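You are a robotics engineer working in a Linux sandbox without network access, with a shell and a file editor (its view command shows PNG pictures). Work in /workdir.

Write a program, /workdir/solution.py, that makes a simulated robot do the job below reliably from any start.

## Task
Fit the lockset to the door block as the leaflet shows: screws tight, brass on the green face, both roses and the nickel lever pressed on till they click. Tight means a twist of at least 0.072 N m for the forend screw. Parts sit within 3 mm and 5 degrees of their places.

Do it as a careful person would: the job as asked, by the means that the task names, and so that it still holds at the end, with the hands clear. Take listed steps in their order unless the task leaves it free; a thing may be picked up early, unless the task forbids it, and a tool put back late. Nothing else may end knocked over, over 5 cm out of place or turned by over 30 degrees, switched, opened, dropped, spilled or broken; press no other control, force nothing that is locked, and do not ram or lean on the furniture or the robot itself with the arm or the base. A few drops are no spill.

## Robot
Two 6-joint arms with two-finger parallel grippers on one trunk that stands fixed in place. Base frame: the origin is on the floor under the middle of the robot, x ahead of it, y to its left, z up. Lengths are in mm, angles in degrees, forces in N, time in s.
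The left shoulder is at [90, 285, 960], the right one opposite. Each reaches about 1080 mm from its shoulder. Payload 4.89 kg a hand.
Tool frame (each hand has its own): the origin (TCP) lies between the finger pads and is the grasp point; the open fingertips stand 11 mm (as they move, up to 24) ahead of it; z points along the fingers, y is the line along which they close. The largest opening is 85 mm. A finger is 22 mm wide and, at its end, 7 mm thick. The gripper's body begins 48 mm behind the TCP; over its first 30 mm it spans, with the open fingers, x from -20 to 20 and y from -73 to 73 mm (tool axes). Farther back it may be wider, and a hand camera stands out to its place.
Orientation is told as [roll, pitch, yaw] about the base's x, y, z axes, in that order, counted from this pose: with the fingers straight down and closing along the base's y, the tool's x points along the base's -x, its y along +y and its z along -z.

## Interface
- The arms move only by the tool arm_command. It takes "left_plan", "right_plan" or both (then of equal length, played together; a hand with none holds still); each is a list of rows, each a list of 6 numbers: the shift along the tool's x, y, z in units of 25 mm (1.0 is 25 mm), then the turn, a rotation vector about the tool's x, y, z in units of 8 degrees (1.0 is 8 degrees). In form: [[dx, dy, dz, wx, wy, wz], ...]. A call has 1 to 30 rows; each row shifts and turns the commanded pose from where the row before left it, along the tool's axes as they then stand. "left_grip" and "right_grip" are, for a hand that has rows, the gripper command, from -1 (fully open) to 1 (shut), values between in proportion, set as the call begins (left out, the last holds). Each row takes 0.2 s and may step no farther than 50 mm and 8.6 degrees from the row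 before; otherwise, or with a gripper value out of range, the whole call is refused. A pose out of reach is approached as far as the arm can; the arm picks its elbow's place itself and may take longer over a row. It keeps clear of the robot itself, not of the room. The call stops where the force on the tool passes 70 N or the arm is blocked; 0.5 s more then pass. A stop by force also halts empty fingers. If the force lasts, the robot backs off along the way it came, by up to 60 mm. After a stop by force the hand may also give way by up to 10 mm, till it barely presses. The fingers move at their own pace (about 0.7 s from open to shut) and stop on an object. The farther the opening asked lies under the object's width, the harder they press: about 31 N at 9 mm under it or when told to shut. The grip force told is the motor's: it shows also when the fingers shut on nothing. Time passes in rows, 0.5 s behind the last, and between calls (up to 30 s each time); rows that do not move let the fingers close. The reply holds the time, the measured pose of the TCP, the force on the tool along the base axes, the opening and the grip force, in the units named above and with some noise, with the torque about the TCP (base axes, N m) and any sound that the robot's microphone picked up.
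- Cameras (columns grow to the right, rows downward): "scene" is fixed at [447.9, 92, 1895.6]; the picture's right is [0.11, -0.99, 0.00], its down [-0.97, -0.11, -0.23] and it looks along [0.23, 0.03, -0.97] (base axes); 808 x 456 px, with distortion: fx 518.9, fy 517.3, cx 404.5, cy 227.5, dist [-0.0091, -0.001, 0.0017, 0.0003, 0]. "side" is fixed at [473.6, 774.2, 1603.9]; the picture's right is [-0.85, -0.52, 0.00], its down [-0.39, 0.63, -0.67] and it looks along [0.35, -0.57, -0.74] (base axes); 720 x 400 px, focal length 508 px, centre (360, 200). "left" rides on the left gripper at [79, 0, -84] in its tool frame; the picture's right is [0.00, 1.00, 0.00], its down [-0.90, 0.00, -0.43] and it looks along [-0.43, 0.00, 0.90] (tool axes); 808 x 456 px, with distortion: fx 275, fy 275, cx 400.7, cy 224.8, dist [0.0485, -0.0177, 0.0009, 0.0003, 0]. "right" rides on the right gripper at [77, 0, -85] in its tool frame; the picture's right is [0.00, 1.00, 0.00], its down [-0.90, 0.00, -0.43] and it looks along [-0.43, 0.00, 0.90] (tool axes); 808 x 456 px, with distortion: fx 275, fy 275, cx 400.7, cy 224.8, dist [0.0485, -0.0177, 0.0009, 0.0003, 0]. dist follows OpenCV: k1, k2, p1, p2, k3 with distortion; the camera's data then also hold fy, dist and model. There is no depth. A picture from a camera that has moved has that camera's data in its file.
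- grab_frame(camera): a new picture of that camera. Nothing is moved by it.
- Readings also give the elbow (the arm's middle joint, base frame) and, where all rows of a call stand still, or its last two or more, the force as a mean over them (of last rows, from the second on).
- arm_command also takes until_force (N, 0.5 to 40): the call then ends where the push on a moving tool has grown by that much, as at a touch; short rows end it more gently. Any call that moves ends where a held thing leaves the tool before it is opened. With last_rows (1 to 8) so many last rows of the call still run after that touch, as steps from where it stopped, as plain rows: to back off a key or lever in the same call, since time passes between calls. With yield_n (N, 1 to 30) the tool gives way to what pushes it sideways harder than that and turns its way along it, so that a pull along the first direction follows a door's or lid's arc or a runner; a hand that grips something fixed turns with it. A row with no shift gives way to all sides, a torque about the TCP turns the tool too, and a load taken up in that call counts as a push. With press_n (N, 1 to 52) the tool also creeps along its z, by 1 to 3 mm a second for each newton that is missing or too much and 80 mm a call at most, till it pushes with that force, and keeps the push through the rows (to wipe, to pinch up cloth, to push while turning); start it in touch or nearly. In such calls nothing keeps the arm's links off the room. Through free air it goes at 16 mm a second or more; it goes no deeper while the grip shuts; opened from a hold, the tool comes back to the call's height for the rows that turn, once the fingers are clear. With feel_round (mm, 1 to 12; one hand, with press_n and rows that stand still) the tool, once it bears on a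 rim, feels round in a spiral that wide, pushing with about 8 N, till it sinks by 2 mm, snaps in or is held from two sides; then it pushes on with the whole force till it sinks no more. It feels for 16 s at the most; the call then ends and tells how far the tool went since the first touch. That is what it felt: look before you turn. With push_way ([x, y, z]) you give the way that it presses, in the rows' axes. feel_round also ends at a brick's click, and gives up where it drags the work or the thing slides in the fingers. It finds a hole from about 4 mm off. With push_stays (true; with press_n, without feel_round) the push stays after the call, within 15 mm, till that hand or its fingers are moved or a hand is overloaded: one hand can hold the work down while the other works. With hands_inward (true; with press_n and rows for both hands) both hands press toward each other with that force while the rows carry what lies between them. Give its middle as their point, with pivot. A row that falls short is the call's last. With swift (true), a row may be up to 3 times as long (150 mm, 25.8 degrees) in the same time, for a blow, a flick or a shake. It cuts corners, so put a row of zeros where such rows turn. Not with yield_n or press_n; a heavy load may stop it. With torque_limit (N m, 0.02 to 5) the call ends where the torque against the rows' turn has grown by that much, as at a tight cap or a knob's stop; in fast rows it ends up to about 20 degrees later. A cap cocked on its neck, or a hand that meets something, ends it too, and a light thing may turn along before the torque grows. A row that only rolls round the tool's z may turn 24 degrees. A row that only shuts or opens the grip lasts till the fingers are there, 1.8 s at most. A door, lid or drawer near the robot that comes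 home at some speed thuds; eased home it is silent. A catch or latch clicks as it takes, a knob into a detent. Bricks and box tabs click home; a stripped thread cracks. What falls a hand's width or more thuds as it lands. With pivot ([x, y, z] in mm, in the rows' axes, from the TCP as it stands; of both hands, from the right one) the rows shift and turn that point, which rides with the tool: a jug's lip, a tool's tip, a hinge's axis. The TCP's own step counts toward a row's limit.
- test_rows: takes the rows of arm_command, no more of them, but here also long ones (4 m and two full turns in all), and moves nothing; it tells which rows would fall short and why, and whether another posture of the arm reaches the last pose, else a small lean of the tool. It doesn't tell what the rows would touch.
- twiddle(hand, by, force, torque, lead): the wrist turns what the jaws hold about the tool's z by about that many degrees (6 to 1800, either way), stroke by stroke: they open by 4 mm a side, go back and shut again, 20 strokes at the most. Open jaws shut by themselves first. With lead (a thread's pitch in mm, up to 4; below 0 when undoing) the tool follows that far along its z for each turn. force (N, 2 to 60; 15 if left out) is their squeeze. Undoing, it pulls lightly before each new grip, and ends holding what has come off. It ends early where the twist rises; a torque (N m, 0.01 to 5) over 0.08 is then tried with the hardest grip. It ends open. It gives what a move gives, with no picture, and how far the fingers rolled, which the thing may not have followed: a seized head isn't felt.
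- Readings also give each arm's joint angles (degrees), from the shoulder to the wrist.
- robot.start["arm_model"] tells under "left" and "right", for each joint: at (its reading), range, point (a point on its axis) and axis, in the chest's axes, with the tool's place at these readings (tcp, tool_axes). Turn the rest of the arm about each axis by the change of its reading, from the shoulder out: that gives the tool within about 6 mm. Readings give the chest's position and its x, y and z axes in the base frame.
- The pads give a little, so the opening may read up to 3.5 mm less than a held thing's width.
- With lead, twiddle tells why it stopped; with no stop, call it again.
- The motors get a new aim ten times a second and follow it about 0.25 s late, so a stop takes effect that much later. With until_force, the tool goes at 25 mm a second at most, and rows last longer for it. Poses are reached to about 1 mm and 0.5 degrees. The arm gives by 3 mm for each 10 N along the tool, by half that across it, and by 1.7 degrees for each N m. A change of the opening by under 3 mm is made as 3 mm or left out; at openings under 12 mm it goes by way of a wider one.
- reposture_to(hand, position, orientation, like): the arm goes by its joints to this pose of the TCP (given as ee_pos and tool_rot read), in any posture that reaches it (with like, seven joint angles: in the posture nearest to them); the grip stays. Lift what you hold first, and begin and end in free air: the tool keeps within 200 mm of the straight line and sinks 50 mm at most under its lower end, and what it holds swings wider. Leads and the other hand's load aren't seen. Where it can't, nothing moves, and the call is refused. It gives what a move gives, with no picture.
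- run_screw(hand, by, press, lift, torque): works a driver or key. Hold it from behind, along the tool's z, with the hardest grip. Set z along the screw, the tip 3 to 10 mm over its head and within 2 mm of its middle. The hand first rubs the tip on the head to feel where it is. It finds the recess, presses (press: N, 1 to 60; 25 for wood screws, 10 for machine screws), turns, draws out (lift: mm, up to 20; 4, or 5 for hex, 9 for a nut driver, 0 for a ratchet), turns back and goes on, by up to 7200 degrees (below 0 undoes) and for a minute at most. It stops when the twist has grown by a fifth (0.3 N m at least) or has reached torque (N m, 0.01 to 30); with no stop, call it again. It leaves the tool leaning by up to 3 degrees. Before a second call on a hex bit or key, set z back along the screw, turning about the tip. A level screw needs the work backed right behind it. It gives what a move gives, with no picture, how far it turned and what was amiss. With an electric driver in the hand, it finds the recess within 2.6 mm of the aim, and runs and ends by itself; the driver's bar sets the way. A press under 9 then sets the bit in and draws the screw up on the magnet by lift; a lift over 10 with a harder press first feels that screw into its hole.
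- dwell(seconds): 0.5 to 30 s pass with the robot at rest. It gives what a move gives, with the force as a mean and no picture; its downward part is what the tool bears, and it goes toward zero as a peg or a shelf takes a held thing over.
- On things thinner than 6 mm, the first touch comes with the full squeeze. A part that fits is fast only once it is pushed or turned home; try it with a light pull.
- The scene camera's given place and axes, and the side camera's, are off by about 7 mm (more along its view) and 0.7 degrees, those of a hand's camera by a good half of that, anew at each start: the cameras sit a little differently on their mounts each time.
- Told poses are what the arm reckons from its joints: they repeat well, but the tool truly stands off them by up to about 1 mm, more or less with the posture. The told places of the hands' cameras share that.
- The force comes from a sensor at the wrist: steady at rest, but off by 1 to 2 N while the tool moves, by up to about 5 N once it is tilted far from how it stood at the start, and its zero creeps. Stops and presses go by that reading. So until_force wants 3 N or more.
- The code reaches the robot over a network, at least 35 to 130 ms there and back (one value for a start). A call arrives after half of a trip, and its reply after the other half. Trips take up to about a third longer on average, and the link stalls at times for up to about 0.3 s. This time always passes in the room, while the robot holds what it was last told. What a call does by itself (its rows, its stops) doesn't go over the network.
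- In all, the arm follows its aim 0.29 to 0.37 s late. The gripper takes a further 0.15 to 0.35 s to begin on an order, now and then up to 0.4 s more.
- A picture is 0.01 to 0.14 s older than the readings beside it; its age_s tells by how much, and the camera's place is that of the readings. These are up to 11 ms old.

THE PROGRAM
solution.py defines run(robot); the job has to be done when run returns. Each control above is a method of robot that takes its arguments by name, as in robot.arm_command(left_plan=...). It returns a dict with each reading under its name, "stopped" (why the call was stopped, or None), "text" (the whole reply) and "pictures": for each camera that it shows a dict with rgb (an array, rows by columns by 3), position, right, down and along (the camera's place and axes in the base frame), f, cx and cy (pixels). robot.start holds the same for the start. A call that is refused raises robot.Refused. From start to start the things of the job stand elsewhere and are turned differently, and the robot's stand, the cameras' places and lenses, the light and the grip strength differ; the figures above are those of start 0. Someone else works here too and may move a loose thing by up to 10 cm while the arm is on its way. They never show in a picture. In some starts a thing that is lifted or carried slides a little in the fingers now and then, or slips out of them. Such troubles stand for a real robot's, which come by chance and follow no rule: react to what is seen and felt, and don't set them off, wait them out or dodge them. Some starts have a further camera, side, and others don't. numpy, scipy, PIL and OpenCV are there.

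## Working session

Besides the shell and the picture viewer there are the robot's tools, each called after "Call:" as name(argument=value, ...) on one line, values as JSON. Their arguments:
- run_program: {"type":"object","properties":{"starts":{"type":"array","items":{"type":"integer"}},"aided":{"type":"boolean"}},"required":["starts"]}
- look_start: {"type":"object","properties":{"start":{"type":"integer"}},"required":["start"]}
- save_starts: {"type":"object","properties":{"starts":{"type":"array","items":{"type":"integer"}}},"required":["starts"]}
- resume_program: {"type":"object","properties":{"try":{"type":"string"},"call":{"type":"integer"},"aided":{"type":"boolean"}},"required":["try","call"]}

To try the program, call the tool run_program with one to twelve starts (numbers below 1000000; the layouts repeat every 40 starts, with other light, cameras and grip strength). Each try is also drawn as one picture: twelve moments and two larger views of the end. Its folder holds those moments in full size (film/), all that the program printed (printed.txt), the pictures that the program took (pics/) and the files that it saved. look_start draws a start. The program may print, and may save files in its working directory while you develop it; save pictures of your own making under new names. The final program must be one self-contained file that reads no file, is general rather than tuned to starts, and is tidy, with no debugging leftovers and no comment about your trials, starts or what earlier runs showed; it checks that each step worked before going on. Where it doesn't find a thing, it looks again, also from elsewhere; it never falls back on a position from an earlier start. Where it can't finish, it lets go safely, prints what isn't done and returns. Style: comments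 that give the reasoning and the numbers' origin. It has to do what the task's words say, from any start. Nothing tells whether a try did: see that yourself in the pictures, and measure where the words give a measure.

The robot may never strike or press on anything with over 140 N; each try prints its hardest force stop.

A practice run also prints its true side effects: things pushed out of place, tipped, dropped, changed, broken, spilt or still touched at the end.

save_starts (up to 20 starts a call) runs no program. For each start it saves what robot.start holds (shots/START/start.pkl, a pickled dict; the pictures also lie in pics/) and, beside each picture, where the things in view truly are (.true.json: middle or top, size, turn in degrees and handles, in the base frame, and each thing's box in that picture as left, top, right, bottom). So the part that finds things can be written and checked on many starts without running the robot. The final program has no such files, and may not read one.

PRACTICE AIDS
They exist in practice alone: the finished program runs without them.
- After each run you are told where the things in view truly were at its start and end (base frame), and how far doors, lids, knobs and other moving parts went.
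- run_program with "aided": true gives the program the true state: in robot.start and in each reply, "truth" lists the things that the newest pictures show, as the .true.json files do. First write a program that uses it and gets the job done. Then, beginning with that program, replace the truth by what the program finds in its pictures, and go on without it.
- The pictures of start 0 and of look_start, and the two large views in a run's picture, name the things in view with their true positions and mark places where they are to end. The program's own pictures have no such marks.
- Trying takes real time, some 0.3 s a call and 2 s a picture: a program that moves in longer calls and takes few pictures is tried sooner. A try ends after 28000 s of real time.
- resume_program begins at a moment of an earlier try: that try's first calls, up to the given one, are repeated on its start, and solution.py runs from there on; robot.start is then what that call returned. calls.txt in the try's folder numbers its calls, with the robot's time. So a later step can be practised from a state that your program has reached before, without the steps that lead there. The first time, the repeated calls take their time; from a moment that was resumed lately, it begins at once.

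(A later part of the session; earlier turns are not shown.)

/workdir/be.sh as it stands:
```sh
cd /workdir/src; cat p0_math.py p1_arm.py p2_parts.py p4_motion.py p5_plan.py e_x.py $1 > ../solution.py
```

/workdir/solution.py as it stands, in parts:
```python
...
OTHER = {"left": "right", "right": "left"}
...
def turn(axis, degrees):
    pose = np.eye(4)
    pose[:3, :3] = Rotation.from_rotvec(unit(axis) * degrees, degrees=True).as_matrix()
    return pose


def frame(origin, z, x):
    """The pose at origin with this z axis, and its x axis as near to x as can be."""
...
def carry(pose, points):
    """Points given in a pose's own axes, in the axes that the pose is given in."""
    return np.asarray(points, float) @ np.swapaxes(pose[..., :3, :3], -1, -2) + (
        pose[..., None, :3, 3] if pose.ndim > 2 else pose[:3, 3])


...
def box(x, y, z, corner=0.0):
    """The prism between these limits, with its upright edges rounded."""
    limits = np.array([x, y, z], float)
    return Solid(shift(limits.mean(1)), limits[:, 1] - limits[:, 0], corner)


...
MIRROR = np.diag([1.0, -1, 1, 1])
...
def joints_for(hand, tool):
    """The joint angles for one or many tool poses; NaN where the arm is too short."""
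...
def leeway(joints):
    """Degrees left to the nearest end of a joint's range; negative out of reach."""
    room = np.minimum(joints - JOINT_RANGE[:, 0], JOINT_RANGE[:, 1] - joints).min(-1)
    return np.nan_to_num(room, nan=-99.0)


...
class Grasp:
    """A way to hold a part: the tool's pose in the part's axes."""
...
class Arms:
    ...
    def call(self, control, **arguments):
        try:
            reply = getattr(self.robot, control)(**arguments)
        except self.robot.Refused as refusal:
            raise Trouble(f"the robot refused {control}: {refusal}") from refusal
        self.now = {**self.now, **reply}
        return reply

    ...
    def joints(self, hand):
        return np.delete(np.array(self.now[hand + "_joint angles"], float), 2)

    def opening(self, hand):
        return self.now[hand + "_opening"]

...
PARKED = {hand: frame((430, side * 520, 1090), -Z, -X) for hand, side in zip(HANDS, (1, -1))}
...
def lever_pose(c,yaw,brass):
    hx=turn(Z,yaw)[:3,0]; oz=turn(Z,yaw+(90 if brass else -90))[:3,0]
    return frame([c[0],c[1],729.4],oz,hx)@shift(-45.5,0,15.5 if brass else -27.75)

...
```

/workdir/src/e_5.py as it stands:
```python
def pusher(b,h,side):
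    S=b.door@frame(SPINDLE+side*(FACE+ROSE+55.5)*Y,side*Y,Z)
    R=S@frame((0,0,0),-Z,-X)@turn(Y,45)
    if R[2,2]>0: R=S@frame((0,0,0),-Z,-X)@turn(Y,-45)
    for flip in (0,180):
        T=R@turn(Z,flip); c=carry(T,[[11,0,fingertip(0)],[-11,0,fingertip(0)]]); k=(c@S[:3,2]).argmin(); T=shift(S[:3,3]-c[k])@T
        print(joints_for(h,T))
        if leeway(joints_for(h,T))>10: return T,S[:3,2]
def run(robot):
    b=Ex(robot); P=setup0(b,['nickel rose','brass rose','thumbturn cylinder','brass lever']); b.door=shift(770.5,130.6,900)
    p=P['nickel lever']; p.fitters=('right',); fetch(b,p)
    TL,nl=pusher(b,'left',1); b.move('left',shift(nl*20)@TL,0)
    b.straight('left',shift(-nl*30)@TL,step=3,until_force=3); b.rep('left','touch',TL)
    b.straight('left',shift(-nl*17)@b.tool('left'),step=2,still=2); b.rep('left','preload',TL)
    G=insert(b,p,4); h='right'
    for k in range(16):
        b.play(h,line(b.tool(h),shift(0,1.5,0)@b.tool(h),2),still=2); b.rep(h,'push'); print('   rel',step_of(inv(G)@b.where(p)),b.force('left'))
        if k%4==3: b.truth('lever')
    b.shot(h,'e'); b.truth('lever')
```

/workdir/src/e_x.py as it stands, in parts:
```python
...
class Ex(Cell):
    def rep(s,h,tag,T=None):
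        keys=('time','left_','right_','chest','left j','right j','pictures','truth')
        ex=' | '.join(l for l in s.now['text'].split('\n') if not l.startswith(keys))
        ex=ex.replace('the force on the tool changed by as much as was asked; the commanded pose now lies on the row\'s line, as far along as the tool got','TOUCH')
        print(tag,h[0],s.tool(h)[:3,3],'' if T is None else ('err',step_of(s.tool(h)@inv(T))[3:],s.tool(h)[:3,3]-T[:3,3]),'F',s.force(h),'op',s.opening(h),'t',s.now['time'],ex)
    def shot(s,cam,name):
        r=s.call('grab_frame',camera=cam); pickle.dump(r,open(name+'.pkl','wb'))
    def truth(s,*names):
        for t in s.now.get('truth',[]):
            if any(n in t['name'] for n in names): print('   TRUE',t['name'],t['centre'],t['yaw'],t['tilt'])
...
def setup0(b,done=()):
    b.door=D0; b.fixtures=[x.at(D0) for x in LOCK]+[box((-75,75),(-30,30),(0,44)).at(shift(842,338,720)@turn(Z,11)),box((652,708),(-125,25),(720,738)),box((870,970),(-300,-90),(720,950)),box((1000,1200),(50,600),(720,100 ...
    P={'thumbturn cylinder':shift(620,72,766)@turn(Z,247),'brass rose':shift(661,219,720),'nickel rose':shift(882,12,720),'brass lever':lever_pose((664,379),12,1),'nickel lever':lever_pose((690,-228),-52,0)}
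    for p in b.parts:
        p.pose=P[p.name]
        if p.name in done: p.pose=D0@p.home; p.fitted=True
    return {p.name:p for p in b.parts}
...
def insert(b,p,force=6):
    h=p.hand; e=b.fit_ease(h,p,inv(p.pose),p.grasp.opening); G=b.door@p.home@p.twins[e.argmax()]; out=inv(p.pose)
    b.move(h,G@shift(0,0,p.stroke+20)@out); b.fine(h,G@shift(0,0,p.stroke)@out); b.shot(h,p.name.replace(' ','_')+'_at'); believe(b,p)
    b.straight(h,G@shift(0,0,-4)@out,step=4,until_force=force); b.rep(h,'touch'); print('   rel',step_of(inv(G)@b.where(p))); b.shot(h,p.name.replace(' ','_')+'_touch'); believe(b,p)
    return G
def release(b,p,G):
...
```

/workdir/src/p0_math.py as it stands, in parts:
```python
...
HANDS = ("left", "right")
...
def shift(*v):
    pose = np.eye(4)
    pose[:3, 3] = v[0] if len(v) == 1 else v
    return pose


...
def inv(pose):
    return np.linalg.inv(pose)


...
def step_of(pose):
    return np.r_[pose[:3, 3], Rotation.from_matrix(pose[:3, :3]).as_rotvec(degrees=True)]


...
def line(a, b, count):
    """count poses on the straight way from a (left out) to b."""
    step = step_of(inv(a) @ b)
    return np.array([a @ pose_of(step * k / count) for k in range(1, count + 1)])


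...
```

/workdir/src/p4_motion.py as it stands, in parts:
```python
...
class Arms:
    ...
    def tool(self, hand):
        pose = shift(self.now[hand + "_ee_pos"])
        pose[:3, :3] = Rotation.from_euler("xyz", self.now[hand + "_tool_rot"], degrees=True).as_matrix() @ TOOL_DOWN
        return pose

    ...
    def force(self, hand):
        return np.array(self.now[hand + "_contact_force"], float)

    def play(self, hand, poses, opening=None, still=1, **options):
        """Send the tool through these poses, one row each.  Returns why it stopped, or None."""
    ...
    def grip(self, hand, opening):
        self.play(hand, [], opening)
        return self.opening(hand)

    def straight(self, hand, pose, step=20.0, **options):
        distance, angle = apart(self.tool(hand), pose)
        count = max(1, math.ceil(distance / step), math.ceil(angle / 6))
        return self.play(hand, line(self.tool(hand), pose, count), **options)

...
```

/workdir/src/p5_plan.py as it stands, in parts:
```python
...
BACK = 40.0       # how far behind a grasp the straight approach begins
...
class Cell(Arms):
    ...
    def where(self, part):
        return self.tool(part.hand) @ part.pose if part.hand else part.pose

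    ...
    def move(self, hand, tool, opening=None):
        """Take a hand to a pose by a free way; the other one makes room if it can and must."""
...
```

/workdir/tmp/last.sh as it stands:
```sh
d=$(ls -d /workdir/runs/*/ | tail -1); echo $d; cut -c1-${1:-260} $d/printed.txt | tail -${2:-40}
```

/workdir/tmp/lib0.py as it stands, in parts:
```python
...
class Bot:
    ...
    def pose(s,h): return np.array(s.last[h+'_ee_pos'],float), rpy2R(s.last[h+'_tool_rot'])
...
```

Call:
resume_program(try="021_start0", call=197, aided=true)

```text
start 0: the program ran to its end; ended at 545 s after 47 calls; force stops 0; side effects: lk lever out is still touched; lk lever in is still touched; picture: runs/023_start0/film.png
truly, at the start (base frame, mm): mortise lock middle [842.0, 338.0, 780.0], turned -79.0 degrees; brass lever middle [664.0, 379.0, 729.0], turned 12.0 degrees; thumbturn cylinder middle [620.0, 72.0, 757.0], turned 157.0 degrees; forend screw middle [749.0, -122.0, 723.0], turned -146.0 degrees; forend screw middle [746.0, 236.0, 723.0], turned 109.0 degrees; brass rose middle [661.0, 219.0, 725.0], turned -175.0 degrees; nickel rose middle [882.0, 12.0, 725.0], turned 80.0 degrees; nickel lever middle [690.0, -228.0, 729.0], turned -52.0 degrees; drilled block middle [680.0, -50.0, 729.0], turned -90.0 degrees; electric cross screwdriver middle [918.0, -172.0, 879.0], turned -69.0 degrees
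truly, at the end (base frame, mm): mortise lock middle [770.0, 130.0, 869.0], turned -90.0 degrees; brass lever middle [801.0, 149.0, 797.0], turned -139.0 degrees; thumbturn cylinder middle [743.0, 117.0, 842.0], turned -90.0 degrees; forend screw middle [746.0, 236.0, 723.0], turned 109.0 degrees; brass rose middle [800.0, 157.0, 843.0], turned 0.0 degrees; nickel rose middle [800.0, 103.0, 843.0], turned 0.0 degrees; nickel lever middle [801.0, 70.0, 797.0], turned -178.0 degrees; slotted block middle [842.0, 338.0, 742.0], turned -79.0 degrees; drilled block middle [680.0, -50.0, 729.0], turned -90.0 degrees; way bar (green end pushed in: it drives in; red: o middle [914.0, -174.0, 828.0], slid to 5.0 (shut -5.0, open 5.0); electric cross screwdriver middle [918.0, -172.0, 879.0], turned -69.0 degrees; electric cross screwdriver shaft middle [919.0, -172.0, 775.0], turned to -0.0 degrees (shut 0.0, open 360.0); tool block middle [934.0, -211.0, 755.0], turned -69.0 degrees; leaflet middle [1122.0, 318.0, 853.0], turned -87.0 degrees; cross screwdriver middle [949.0, -250.0, 821.0], turned -69.0 degrees
truly, parts that move: way bar (green end pushed in: it drives in; red: o slides from -5 (shut) to 5 (open) mm: 5 at the start, 5 to 5 on the way, 5 at the end; electric cross screwdriver shaft turns from 0 (shut) to 360 (open) degrees: -0 at the start, -0 to -0 on the way, -0 at the end
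.0] z [-0.0, -1.0, -0.0]
   TRUE nickel lever [801.0, 49.0, 797.0] 137.0 90
push r [800.9  32.5 850.8]  F [ 0.2 -0.5 -1.2] op 18.7 t 522.0 
   rel [-0.4 -0.4 19.1 -0.1  0.2 -0.2] [-1.2  4.3 -1. ]
push r [800.5  34.8 851.2]  F [ 0.7  3.1 -0.8] op 18.7 t 523.5 
   rel [-1.  -0.8 16.8 -0.1  0.4 -0.2] [-0.8  3.5 -0.5]
push r [801.2  36.3 851.2]  F [ 0.9  1.1 -1. ] op 18.7 t 525.0 
   rel [-0.9 -0.1 15.3 -0.1  0.3 -0.2] [-1.2  3.4 -1. ]
push r [800.7  38.7 851. ]  F [ 1.3  1.9 -1. ] op 18.7 t 526.5 
   rel [-0.7 -0.6 12.9 -0.1  0.3 -0.2] [-0.5  3.4 -1.1]
   TRUE brass lever [800.0, 146.0, 797.0] -99.0 89
   TRUE nickel lever [801.0, 57.0, 798.0] 130.0 90
push r [800.8  39.7 851. ]  F [ 1.4  1.6 -0.9] op 18.7 t 528.0 
   rel [-0.7 -0.4 11.9  0.   0.3 -0.2] [-0.5  3.5 -1. ]
push r [800.6  41.5 851. ]  F [ 1.4  2.1 -1.1] op 18.7 t 529.5 
   rel [-0.7 -0.6 10.1  0.   0.3 -0.2] [-0.4  3.1 -1.3]
push r [800.4  42.6 851.2]  F [ 1.3  1.1 -1.2] op 18.7 t 531.0 
   rel [-0.9 -0.8  9.   0.   0.3 -0.2] [-0.3  3.1 -1.1]
push r [800.6  44.8 851.2]  F [ 1.3  1.5 -1. ] op 18.7 t 532.5 
   rel [-0.9 -0.7  6.8 -0.1  0.3 -0.2] [-0.8  3.3 -1. ]
   TRUE brass lever [800.0, 146.0, 797.0] -101.0 89
   TRUE nickel lever [801.0, 63.0, 798.0] 130.0 90
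push r [800.7  45.7 851. ]  F [ 1.3  1.5 -0.9] op 18.7 t 533.9 
   rel [-0.7 -0.5  5.9  0.   0.3 -0.2] [-0.4  3.1 -0.8]
push r [800.7  47.7 851.3]  F [ 1.7  1.1 -0.5] op 18.7 t 535.4 
   rel [-1.  -0.5  3.9  0.   0.3 -0.2] [-0.2  3.  -1. ]
push r [800.4  48.5 851. ]  F [ 2.1 -0.1 -0.8] op 18.7 t 536.9 
   rel [-0.5 -0.8  3.2  0.   0.1 -0.2] [ 0.1  3.1 -0.1]
push r [800.6  50.  850.5]  F [ 0.3 -1.5 -0.8] op 18.7 t 538.4 
   rel [ 0.1 -0.7  1.7 -0.1 -0.1 -0.2] [0.  3.2 0.3]
   TRUE brass lever [800.0, 147.0, 797.0] -130.0 90
   TRUE nickel lever [800.0, 68.0, 797.0] 177.0 90
push r [800.4  50.3 850.4]  F [ 1.  -2.9 -0.5] op 18.7 t 539.9 
   rel [ 0.2 -0.9  1.4 -0.1 -0.1 -0.2] [0.4 3.7 0.3]
push r [801.1  51.3 850.4]  F [ 0.4 -4.9  0. ] op 18.7 t 541.4 
   rel [ 0.2 -0.3  0.4 -0.2 -0.1 -0.2] [0.4 5.8 0.1]
push r [800.8  52.2 850.5]  F [ 0.8 -6.3 -0.6] op 18.7 t 542.9 
   rel [ 0.1 -0.5 -0.5 -0.1 -0.1 -0.2] [0.2 7.4 0. ]
push r [800.8  52.4 850.5]  F [ -0.1 -10.9  -0.8] op 18.7 t 544.4 
   rel [ 0.1 -0.5 -0.7 -0.1 -0.1 -0.2] [0.2 7.6 0. ]
   TRUE brass lever [801.0, 149.0, 797.0] -139.0 90
   TRUE nickel lever [801.0, 70.0, 797.0] -178.0 90
   TRUE brass lever [801.0, 149.0, 797.0] -139.0 90
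   TRUE nickel lever [801.0, 70.0, 797.0] -178.0 90
```

```bash
cd /workdir && sh tmp/last.sh 230 100 | head -32; tail -1 runs/023_start0/calls.txt; cat > src/e_6.py <<'EOF'
def run(robot):
    b=Ex(robot)
    for k in range(14):
        for h,n in (('left',Y),('right',-Y)):
            if np.linalg.norm(b.force(h))<(40 if h=='left' else 26): b.play(h,line(b.tool(h),shift(-n*2)@b.tool(h),2),still=2); b.rep(h,'push')
        print([(t['name'][:6],t['centre']) for t in b.now['truth'] if 'lever' in t['name']])
        if min(np.linalg.norm(b.force(h)) for h in HANDS)>26: break
EOF
sh be.sh e_6.py
```

```text
/workdir/runs/023_start0/
worth 12.375
   left [[40.0, 0.0, 46.0], [-0.0, -0.0, -1.0], [-0.0, -1.0, -0.0], -25.0] [ 683.9 -175.1  729.4] [ 36.5  61.9  64.9 151.   83.5 -14.1]
   right [[0.0, 0.0, 40.0], [-0.0, -1.0, -0.0], [0.8, 0.0, -0.6], 0.0] [620.8  23.3 898.2] [  18.4   26.4  111.5  176.5   71.  -137.9]
fine l [ 670.4 -232.3  747.3] ('err', array([-0. , -0.1,  0.1]), array([0.2, 0. , 0. ])) F [-0.2  0.6 -0.5] op 31.2 t 475.9 
grip l [ 670.4 -232.3  747.3]  F [ 0.1  0.4 -0.6] op 18.7 t 477.2 
lift l [ 670.5 -232.6  787. ]  F [-0.4  0.2 -2.6] op 18.7 t 478.9 
   believed [ 690.2 -228.2  769.1] x [0.62, -0.79, 0.0] z [-0.79, -0.62, 0.0]
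   TRUE nickel lever [690.0, -229.0, 769.0] -52.0 90
offer l [674.4  14.9 926.9]  F [ 0.3  0.  -2.8] op 18.7 t 482.5 
   believed [673.1  13.  900. ] x [0.92, 0.14, -0.38] z [0.38, -0.6, 0.7]
   TRUE nickel lever [673.0, 12.0, 900.0] 9.0 46
fine r [632.1  -5.4 932.9] ('err', array([-0. , -0.1,  0.2]), array([ 0.6,  0.2, -0.3])) F [ 0.4  0.1 -3.3] op 34.8 t 494.5 
grip r [631.9  -5.3 933.9]  F [ 0.6  0.3 -3.2] op 18.7 t 496.0 
giver l [674.5  14.6 926.8]  F [ 0.1  0.1 -2.5] op 18.7 t 496.0 
off l [664.   40.6 955.1]  F [-0.4 -0.3 -0.9] op 31.2 t 498.6 
got r [631.9  -5.4 933.3]  F [ 0.6 -0.1 -2.6] op 18.7 t 498.6 taken
   believed [673.1  13.  899.4] x [0.92, 0.14, -0.38] z [0.38, -0.6, 0.7]
   TRUE nickel lever [673.0, 12.0, 899.0] 9.0 46
[  -9.9   45.6   78.1  113.9   45.9 -103.9]
touch l [801.1 243.4 852.4] ('err', array([ 0.1, -0.1, -0.1]), array([0.6, 0.7, 0.4])) F [-0.9  0.8 -0.4] op 0.0 t 506.7 stopped in row 9 (left hand): TOUCH
preload l [801.4 242.5 853.3] ('err', array([ 1.1,  0.1, -0.1]), array([ 0.9, -0.2,  1.3])) F [-4.4 37.1 -0.2] op 0.0 t 509.6 
fine r [801.1  24.9 849.7] ('err', array([ 0.4,  0.1, -0.2]), array([-0.1,  0.2, -0.8])) F [ 1.3  2.4 -0.8] op 18.7 t 518.0 
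   believed [800.4  44.4 796.8] x [-0.0, 0.01, -1.0] z [-0.0, -1.0, -0.01]
   TRUE nickel lever [801.0, 43.0, 797.0] 123.0 90
touch r [801.1  31.2 850.2]  F [ 0.8  2.7 -1. ] op 18.7 t 519.5 stopped in row 4 (right hand): TOUCH
   rel [ 0.2 -0.1 20.4  0.   0.2 -0.2]
   believed [800.3  50.5 797.2] x [-0.0, 0.0, -1.0] z [-0.0, -1.0, -0.0]
   TRUE nickel lever [801.0, 49.0, 797.0] 137.0 90
push r [800.9  32.5 850.8]  F [ 0.2 -0.5 -1.2] op 18.7 t 522.0 
   rel [-0.4 -0.4 19.1 -0.1  0.2 -0.2] [-1.2  4.3 -1. ]
push r [800.5  34.8 851.2]  F [ 0.7  3.1 -0.8] op 18.7 t 523.5 
244 544.5 s grab_frame
```

Call:
resume_program(try="023_start0", call=244, aided=true)

```text
start 0: the program ran to its end; ended at 558 s after 9 calls; force stops 0; side effects: lk lever out is still touched; lk lever in is still touched; picture: runs/024_start0/film.png
truly, at the start (base frame, mm): mortise lock middle [842.0, 338.0, 780.0], turned -79.0 degrees; brass lever middle [664.0, 379.0, 729.0], turned 12.0 degrees; thumbturn cylinder middle [620.0, 72.0, 757.0], turned 157.0 degrees; forend screw middle [749.0, -122.0, 723.0], turned -146.0 degrees; forend screw middle [746.0, 236.0, 723.0], turned 109.0 degrees; brass rose middle [661.0, 219.0, 725.0], turned -175.0 degrees; nickel rose middle [882.0, 12.0, 725.0], turned 80.0 degrees; nickel lever middle [690.0, -228.0, 729.0], turned -52.0 degrees; drilled block middle [680.0, -50.0, 729.0], turned -90.0 degrees; electric cross screwdriver middle [918.0, -172.0, 879.0], turned -69.0 degrees
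truly, at the end (base frame, mm): mortise lock middle [770.0, 130.0, 869.0], turned -90.0 degrees; brass lever middle [800.0, 148.0, 797.0], turned -112.0 degrees; thumbturn cylinder middle [743.0, 117.0, 842.0], turned -90.0 degrees; forend screw middle [746.0, 236.0, 723.0], turned 109.0 degrees; brass rose middle [800.0, 157.0, 843.0], turned 0.0 degrees; nickel rose middle [800.0, 103.0, 843.0], turned 0.0 degrees; nickel lever middle [801.0, 70.0, 798.0], turned -146.0 degrees; slotted block middle [842.0, 338.0, 742.0], turned -79.0 degrees; drilled block middle [680.0, -50.0, 729.0], turned -90.0 degrees; electric cross screwdriver middle [918.0, -172.0, 879.0], turned -69.0 degrees; tool block middle [934.0, -211.0, 755.0], turned -69.0 degrees; leaflet middle [1122.0, 318.0, 853.0], turned -87.0 degrees; cross screwdriver middle [949.0, -250.0, 821.0], turned -69.0 degrees
truly, parts that move: way bar (green end pushed in: it drives in; red: o slides from -5 (shut) to 5 (open) mm: 5 at the start, 5 to 5 on the way, 5 at the end
push l [802.5 244.7 854.7]  F [-0.4 12.4  0.1] op 0.0 t 546.1 
push r [801.   52.3 850.5]  F [ -4.3 -17.   -0.1] op 18.7 t 547.6 
[('brass ', [801.0, 149.0, 797.0]), ('nickel', [801.0, 70.0, 797.0])]
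push l [802.3 244.5 854.8]  F [-1.4 17.1  0.2] op 0.0 t 549.1 
push r [801.1  52.4 850.6]  F [ -4.7 -21.5  -0.3] op 18.7 t 550.6 
[('brass ', [801.0, 149.0, 797.0]), ('nickel', [801.0, 70.0, 797.0])]
push l [802.2 244.4 854.6]  F [-2.3 19.7 -0.1] op 0.0 t 552.1 
push r [801.2  52.6 850.6]  F [ -5.6 -26.1  -0.5] op 18.7 t 553.6 
[('brass ', [800.0, 149.0, 797.0]), ('nickel', [801.0, 70.0, 797.0])]
push l [801.7 244.1 854.8]  F [-1.4 24.1 -0.4] op 0.0 t 555.0 
[('brass ', [800.0, 149.0, 797.0]), ('nickel', [801.0, 70.0, 797.0])]
push l [801.9 243.3 854.9]  F [-1.8 27.1 -0.5] op 0.0 t 556.5 heard: snap
push r [801.4  54.7 851.2]  F [ -5.3 -25.5  -0.6] op 18.7 t 558.0 
[('brass ', [800.0, 148.0, 797.0]), ('nickel', [801.0, 70.0, 798.0])]
```

```bash
cd /workdir && grep -n "506.7" runs/023_start0/calls.txt
python - <<'EOF'
s=open('/workdir/src/e_5.py').read()
s=s[:s.index('def run')]+'''def run(robot):
    b=Ex(robot); P=setup0(b,['nickel rose','brass rose','thumbturn cylinder','brass lever']); b.door=shift(770.5,130.6,900)
    p=P['nickel lever']; p.grasp=[g for g in p.grasps if g.fits and g.tag[1][1]<0 and g.tag[2][0]==0.8][0]; p.pose=inv(p.grasp.pose); h=p.hand='right'
    b.play('left',[],still=6,press_n=40,push_stays=True,push_way=list(b.tool('left')[:3,:3].T@-Y)); b.rep('left','preload')
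    G=insert(b,p,10); print(b.force('left'))
    b.grip(h,35); b.straight(h,b.tool(h)@shift(0,0,-BACK)); p.hand=None; p.pose=G; p.fitted=True; b.shot(h,'rel'); b.truth('lever'); print(b.force('left'))
    TR,nr=pusher(b,'right',-1); b.move('right',shift(nr*20)@TR,0)
    b.straight('right',shift(-nr*10)@TR,step=3,until_force=3); b.rep('right','touch',TR); b.truth('lever'); print(b.force('left'))
    b.play(h,[],still=6,press_n=36,push_way=list(b.tool(h)[:3,:3].T@Y)); b.rep(h,'press',TR); print(b.force('left')); b.truth('lever')
    b.straight(h,shift(nr*30)@b.tool(h)); b.rep(h,'back',TR); print(b.force('left'))
    b.straight('left',shift(Y*30)@b.tool('left')); b.rep('left','back'); b.shot(h,'e'); b.truth('lever')
'''
open('/workdir/src/e_5.py','w').write(s)
EOF
sh be.sh e_5.py
```

```text
219:219 506.7 s arm_command
```

Call:
resume_program(try="023_start0", call=219, aided=true)

```text
start 0: the program ran to its end; ended at 531 s after 17 calls; force stops 0; side effects: none; picture: runs/025_start0/film.png
truly, at the start (base frame, mm): mortise lock middle [842.0, 338.0, 780.0], turned -79.0 degrees; brass lever middle [664.0, 379.0, 729.0], turned 12.0 degrees; thumbturn cylinder middle [620.0, 72.0, 757.0], turned 157.0 degrees; forend screw middle [749.0, -122.0, 723.0], turned -146.0 degrees; forend screw middle [746.0, 236.0, 723.0], turned 109.0 degrees; brass rose middle [661.0, 219.0, 725.0], turned -175.0 degrees; nickel rose middle [882.0, 12.0, 725.0], turned 80.0 degrees; nickel lever middle [690.0, -228.0, 729.0], turned -52.0 degrees; drilled block middle [680.0, -50.0, 729.0], turned -90.0 degrees; electric cross screwdriver middle [918.0, -172.0, 879.0], turned -69.0 degrees
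truly, at the end (base frame, mm): mortise lock middle [770.0, 130.0, 869.0], turned -90.0 degrees; brass lever middle [800.0, 146.0, 797.0], turned -77.0 degrees; thumbturn cylinder middle [743.0, 117.0, 842.0], turned -90.0 degrees; forend screw middle [746.0, 236.0, 723.0], turned 109.0 degrees; brass rose middle [800.0, 157.0, 843.0], turned 0.0 degrees; nickel rose middle [800.0, 103.0, 843.0], turned 0.0 degrees; nickel lever middle [843.0, -21.0, 729.0], turned 91.0 degrees; slotted block middle [842.0, 338.0, 742.0], turned -79.0 degrees; drilled block middle [680.0, -50.0, 729.0], turned -90.0 degrees; electric cross screwdriver middle [918.0, -172.0, 879.0], turned -69.0 degrees; tool block middle [934.0, -211.0, 755.0], turned -69.0 degrees; cross screwdriver middle [949.0, -250.0, 821.0], turned -69.0 degrees; leaflet middle [1122.0, 318.0, 853.0], turned -87.0 degrees
truly, parts that move: way bar (green end pushed in: it drives in; red: o slides from -5 (shut) to 5 (open) mm: 5 at the start, 5 to 5 on the way, 5 at the end
preload l [801.5 242.6 853.4]  F [-4.5 39.4  0. ] op 0.0 t 508.6 
fine r [800.3  25.4 850.7] ('err', array([0. , 0.2, 0. ]), array([-0.2,  0.2,  0. ])) F [ 1.6  1.9 -0.4] op 18.7 t 516.9 
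   believed [800.1  44.1 797.5] x [-0.0, 0.0, -1.0] z [0.0, -1.0, -0.0]
   TRUE nickel lever [800.0, 43.0, 797.0] 155.0 90
touch r [800.4  32.9 850.8]  F [ 0.8  2.  -0.9] op 18.7 t 518.6 stopped in row 5 (right hand): TOUCH
   rel [-0.1 -0.1 19.3 -0.   0.  -0.2]
   believed [800.2  51.6 797.6] x [-0.0, 0.0, -1.0] z [0.0, -1.0, -0.0]
   TRUE nickel lever [800.0, 51.0, 797.0] 140.0 90
[-2.  40.   0.9]
   TRUE brass lever [800.0, 146.0, 797.0] -121.0 89
   TRUE nickel lever [843.0, -21.0, 729.0] 91.0 90
[-2.4 38.9  0.5]
[ 10.1  53.8  67.7 131.4  45.9 -75.9]
touch r [801.   28.3 852.3] ('err', array([ 0.1, -0.1,  0.1]), array([0.5, 9.8, 0.3])) F [ 1.6  2.1 -1.1] op 0.0 t 526.0 
   TRUE brass lever [800.0, 146.0, 797.0] -127.0 89
   TRUE nickel lever [843.0, -21.0, 729.0] 91.0 90
[-2.2 39.   0.8]
press r [802.   52.4 852.7] ('err', array([-0.5,  0.1, -0.3]), array([ 1.5, 33.9,  0.7])) F [ -1.6 -25.5  -0.1] op 0.0 t 528.0 
[-3.8 39.6  0.6]
   TRUE brass lever [800.0, 146.0, 797.0] -131.0 89
   TRUE nickel lever [843.0, -21.0, 729.0] 91.0 90
back r [800.7  34.1 852.2] ('err', array([ 0.3,  0.2, -0.2]), array([ 0.2, 15.6,  0.2])) F [ 0.9  3.3 -1.2] op 0.0 t 529.2 
[-2.5 38.9  1. ]
back l [801.  254.4 851.2]  F [-0.2 -0.3 -0.7] op 0.0 t 530.5 
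   TRUE brass lever [800.0, 146.0, 797.0] -77.0 88
   TRUE nickel lever [843.0, -21.0, 729.0] 91.0 90
```

```bash
cd /workdir && grep -n "518.6" runs/025_start0/calls.txt; python - <<'EOF'
s=open('/workdir/src/e_5.py').read()
s=s.replace("    b.play('left',[],still=6,press_n=40,push_stays=True,push_way=list(b.tool('left')[:3,:3].T@-Y)); b.rep('left','preload')\n    G=insert(b,p,10); print(b.force('left'))\n",
"""    G=b.door@p.home
    b.play(h,[],still=4,press_n=12,feel_round=3,push_way=list(-p.pose[:3,2])); b.rep(h,'feel'); print('   rel',step_of(inv(G)@b.where(p)),b.force('left'))
    b.straight(h,shift(Y*25)@b.tool(h),step=3,until_force=10); b.rep(h,'on'); print('   rel',step_of(inv(G)@b.where(p)),b.force('left')); b.truth('lever')
""")
open('/workdir/src/e_5.py','w').write(s)
EOF
sh be.sh e_5.py; sed -n 219,226p runs/025_start0/calls.txt
```

```text
226:226 518.6 s arm_command
219 506.7 s arm_command
220 508.6 s arm_command
221 512.2 s arm_command
222 514.3 s arm_command
223 515.6 s arm_command
224 516.9 s arm_command
225 517.0 s grab_frame
226 518.6 s arm_command
```

Call:
resume_program(try="025_start0", call=226, aided=true)

```text
start 0: the program ran to its end; ended at 536 s after 11 calls; force stops 0; side effects: none; picture: runs/026_start0/film.png
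truly, at the start (base frame, mm): mortise lock middle [842.0, 338.0, 780.0], turned -79.0 degrees; brass lever middle [664.0, 379.0, 729.0], turned 12.0 degrees; thumbturn cylinder middle [620.0, 72.0, 757.0], turned 157.0 degrees; forend screw middle [749.0, -122.0, 723.0], turned -146.0 degrees; forend screw middle [746.0, 236.0, 723.0], turned 109.0 degrees; brass rose middle [661.0, 219.0, 725.0], turned -175.0 degrees; nickel rose middle [882.0, 12.0, 725.0], turned 80.0 degrees; nickel lever middle [690.0, -228.0, 729.0], turned -52.0 degrees; drilled block middle [680.0, -50.0, 729.0], turned -90.0 degrees; electric cross screwdriver middle [918.0, -172.0, 879.0], turned -69.0 degrees
truly, at the end (base frame, mm): mortise lock middle [770.0, 130.0, 869.0], turned -90.0 degrees; brass lever middle [800.0, 147.0, 797.0], turned -95.0 degrees; thumbturn cylinder middle [743.0, 117.0, 842.0], turned -90.0 degrees; forend screw middle [746.0, 236.0, 723.0], turned 109.0 degrees; brass rose middle [800.0, 157.0, 843.0], turned 0.0 degrees; nickel rose middle [800.0, 103.0, 843.0], turned 0.0 degrees; nickel lever middle [801.0, 69.0, 797.0], turned -21.0 degrees; slotted block middle [842.0, 338.0, 742.0], turned -79.0 degrees; drilled block middle [680.0, -50.0, 729.0], turned -90.0 degrees; electric cross screwdriver middle [918.0, -172.0, 879.0], turned -69.0 degrees; tool block middle [934.0, -211.0, 755.0], turned -69.0 degrees; cross screwdriver middle [949.0, -250.0, 821.0], turned -69.0 degrees; leaflet middle [1122.0, 318.0, 853.0], turned -87.0 degrees
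truly, parts that move: way bar (green end pushed in: it drives in; red: o slides from -5 (shut) to 5 (open) mm: 5 at the start, 5 to 5 on the way, 5 at the end
feel r [800.   49.9 851.1]  F [ 1.4  1.1 -1. ] op 18.7 t 522.0 the right tool went since the first touch: [-0.1, 16.9, -0.2] | stopped in row 4 (right hand): it sank and bears again, or is held from two sides; the commanded pose is now the measured one
   rel [ 0.4 -0.4  2.4  0.1 -1.  -0.2] [-2.9 38.9  2. ]
on r [800.2  49.9 851.1]  F [ 1.1  0.9 -1. ] op 18.7 t 523.2 stopped in row 3 (right hand): TOUCH
   rel [ 0.4 -0.3  2.4  0.  -1.1 -0.2] [-2.8 39.3  1.5]
   TRUE brass lever [800.0, 146.0, 797.0] -151.0 90
   TRUE nickel lever [800.0, 67.0, 797.0] -137.0 90
   TRUE brass lever [800.0, 146.0, 797.0] -156.0 90
   TRUE nickel lever [800.0, 67.0, 797.0] -160.0 90
[-2.7 39.2  1.7]
[ 10.1  53.8  67.7 131.4  45.9 -75.9]
touch r [800.6  16.1 851.5] ('err', array([ 0.2,  0.1, -0. ]), array([ 0.1, -2.4, -0.5])) F [ 1.4  2.3 -0.9] op 0.0 t 530.2 stopped in row 8 (right hand): TOUCH
   TRUE brass lever [800.0, 147.0, 797.0] -161.0 90
   TRUE nickel lever [800.0, 67.0, 797.0] -160.0 90
[-3.  38.5  2.1]
press r [802.1  18.  852.6] ('err', array([-0.7,  0.2, -0.3]), array([ 1.6, -0.5,  0.6])) F [ -4.4 -35.6   0.3] op 0.0 t 532.1 heard: snap
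[-5.1 40.5  1.1]
   TRUE brass lever [800.0, 147.0, 797.0] -153.0 90
   TRUE nickel lever [801.0, 69.0, 798.0] -151.0 90
back r [800.5   3.9 850.6] ('err', array([ 0.2,  0.4, -0.1]), array([  0. , -14.6,  -1.4])) F [ 1.8  2.9 -1.2] op 0.0 t 534.2 
[-2.7 38.7  1.7]
back l [801.  254.9 851.8]  F [-0.6 -0.3 -0.8] op 0.0 t 535.5 
   TRUE brass lever [800.0, 147.0, 797.0] -95.0 90
   TRUE nickel lever [801.0, 69.0, 797.0] -21.0 90
```

```bash
cd /workdir
cat > src/e_7.py <<'EOF'
SURVEY=[((600,470),0,0),((720,540),-70,10),((700,210),55,10),((650,110),-15,22)]
def survey_pose(h,xy,yaw,tilt):
    T=frame((*xy,1040),-Z,-X)@turn(Z,-yaw)@turn(Y,tilt)
    return T if h=='left' else MIRROR@T@MIRROR
def run(robot):
    b=Ex(robot); b.parts=[]; b.fixtures=[box((520,1500),(-1000,1000),(720,990))]
    out=[]; truth={}
    for h in HANDS:
        b.move(OTHER[h],PARKED[OTHER[h]])
        for v in SURVEY:
            b.move(h,survey_pose(h,*v),85); r=b.call('grab_frame',camera=h); out.append((h,r['pictures'][h],b.tool(h),b.joints(OTHER[h])))
            for t in r['truth']:
                if 'screw'!=t['name'][-5:] or all(np.linalg.norm(np.subtract(t['centre'],u['centre']))>3 for u in truth.get(t['name'],[])): truth[t['name']]=truth.get(t['name'],[])*(t['name']=='forend screw')+[t]
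    pickle.dump((out,truth),open('survey.pkl','wb'))
    b.fixtures=[]
    for h,name in (('right','nickel lever'),('left','brass lever')):
        if name not in truth: continue
        t=truth[name][0]; P=lever_pose(t['centre'],t['yaw'],name[0]=='b')
        c=[P@Grasp((40,0,46),a*Z,-Y*np.sign(P[2,1]),0,8,19).pose for a in (-1,1)]; l=[leeway(joints_for(h,shift(0,0,200)@T)) for T in c]; T=c[np.argmax(l)]
        if max(l)<3 or leeway(joints_for(h,T))<3: print('skip',name); continue
        b.move(OTHER[h],PARKED[OTHER[h]]); top=shift(0,0,200)@T; b.move(h,top,35); b.straight(h,shift(0,0,40)@T); r=b.call('grab_frame',camera=h)
        now=[u for u in r['truth'] if u['name']==name]
        if not now or np.linalg.norm(np.subtract(now[0]['centre'],t['centre']))>2: print('MOVED',t,now); b.straight(h,top); continue
        b.straight(h,T); b.grip(h,0); print(name,'grip',b.now[h+'_grip_force'],b.opening(h)); c0=carry(inv(b.tool(h)),t['centre'])
        for k,Q in enumerate([shift(0,0,40)@T,top,shift(-60,0,220)@T,shift(0,0,220)@T,shift(0,0,100)@T,shift(0,0,20)@T]):
            st=b.straight(h,Q,step=40); now=[u for u in b.now['truth'] if u['name']==name]
            d=carry(inv(b.tool(h)),now[0]['centre'])-c0
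            if st or np.abs(d).max()>1.6 or abs(now[0]['yaw']-t['yaw'])>1 or abs(now[0]['tilt']-90)>1: print('SLIP',k,d,now[0]['yaw']-t['yaw'],now[0]['tilt'],b.opening(h),st,b.now.get('heard'))
        b.straight(h,shift(0,0,1)@T,until_force=4); b.grip(h,35); b.straight(h,shift(0,0,300)@T)
EOF
sh be.sh e_7.py; python - <<'EOF'
exec(open('/workdir/solution.py').read())
for v in SURVEY: T=survey_pose('left',*v); print(joints_for('left',T),carry(T,[79,0,-84]),T[:3,:3]@[-.43,0,.9])
EOF
```

```text
[-19.6   6.3  98.6 104.8  90.  -19.6] [ 521.  470. 1124.] [ 0.4  0.  -0.9]
[-18.2  25.   74.8  99.4 100.  -88.2] [ 698.4  599.4 1136.4] [ 0.1 -0.3 -1. ]
[ 3.6 26.  72.1 92.8 81.5 58.2] [ 663.7  158.2 1136.4] [ 0.2  0.2 -1. ]
[16.  37.5 51.9 67.3 89.6  0.9] [ 609.6  120.8 1147.5] [ 0.1 -0.  -1. ]
```

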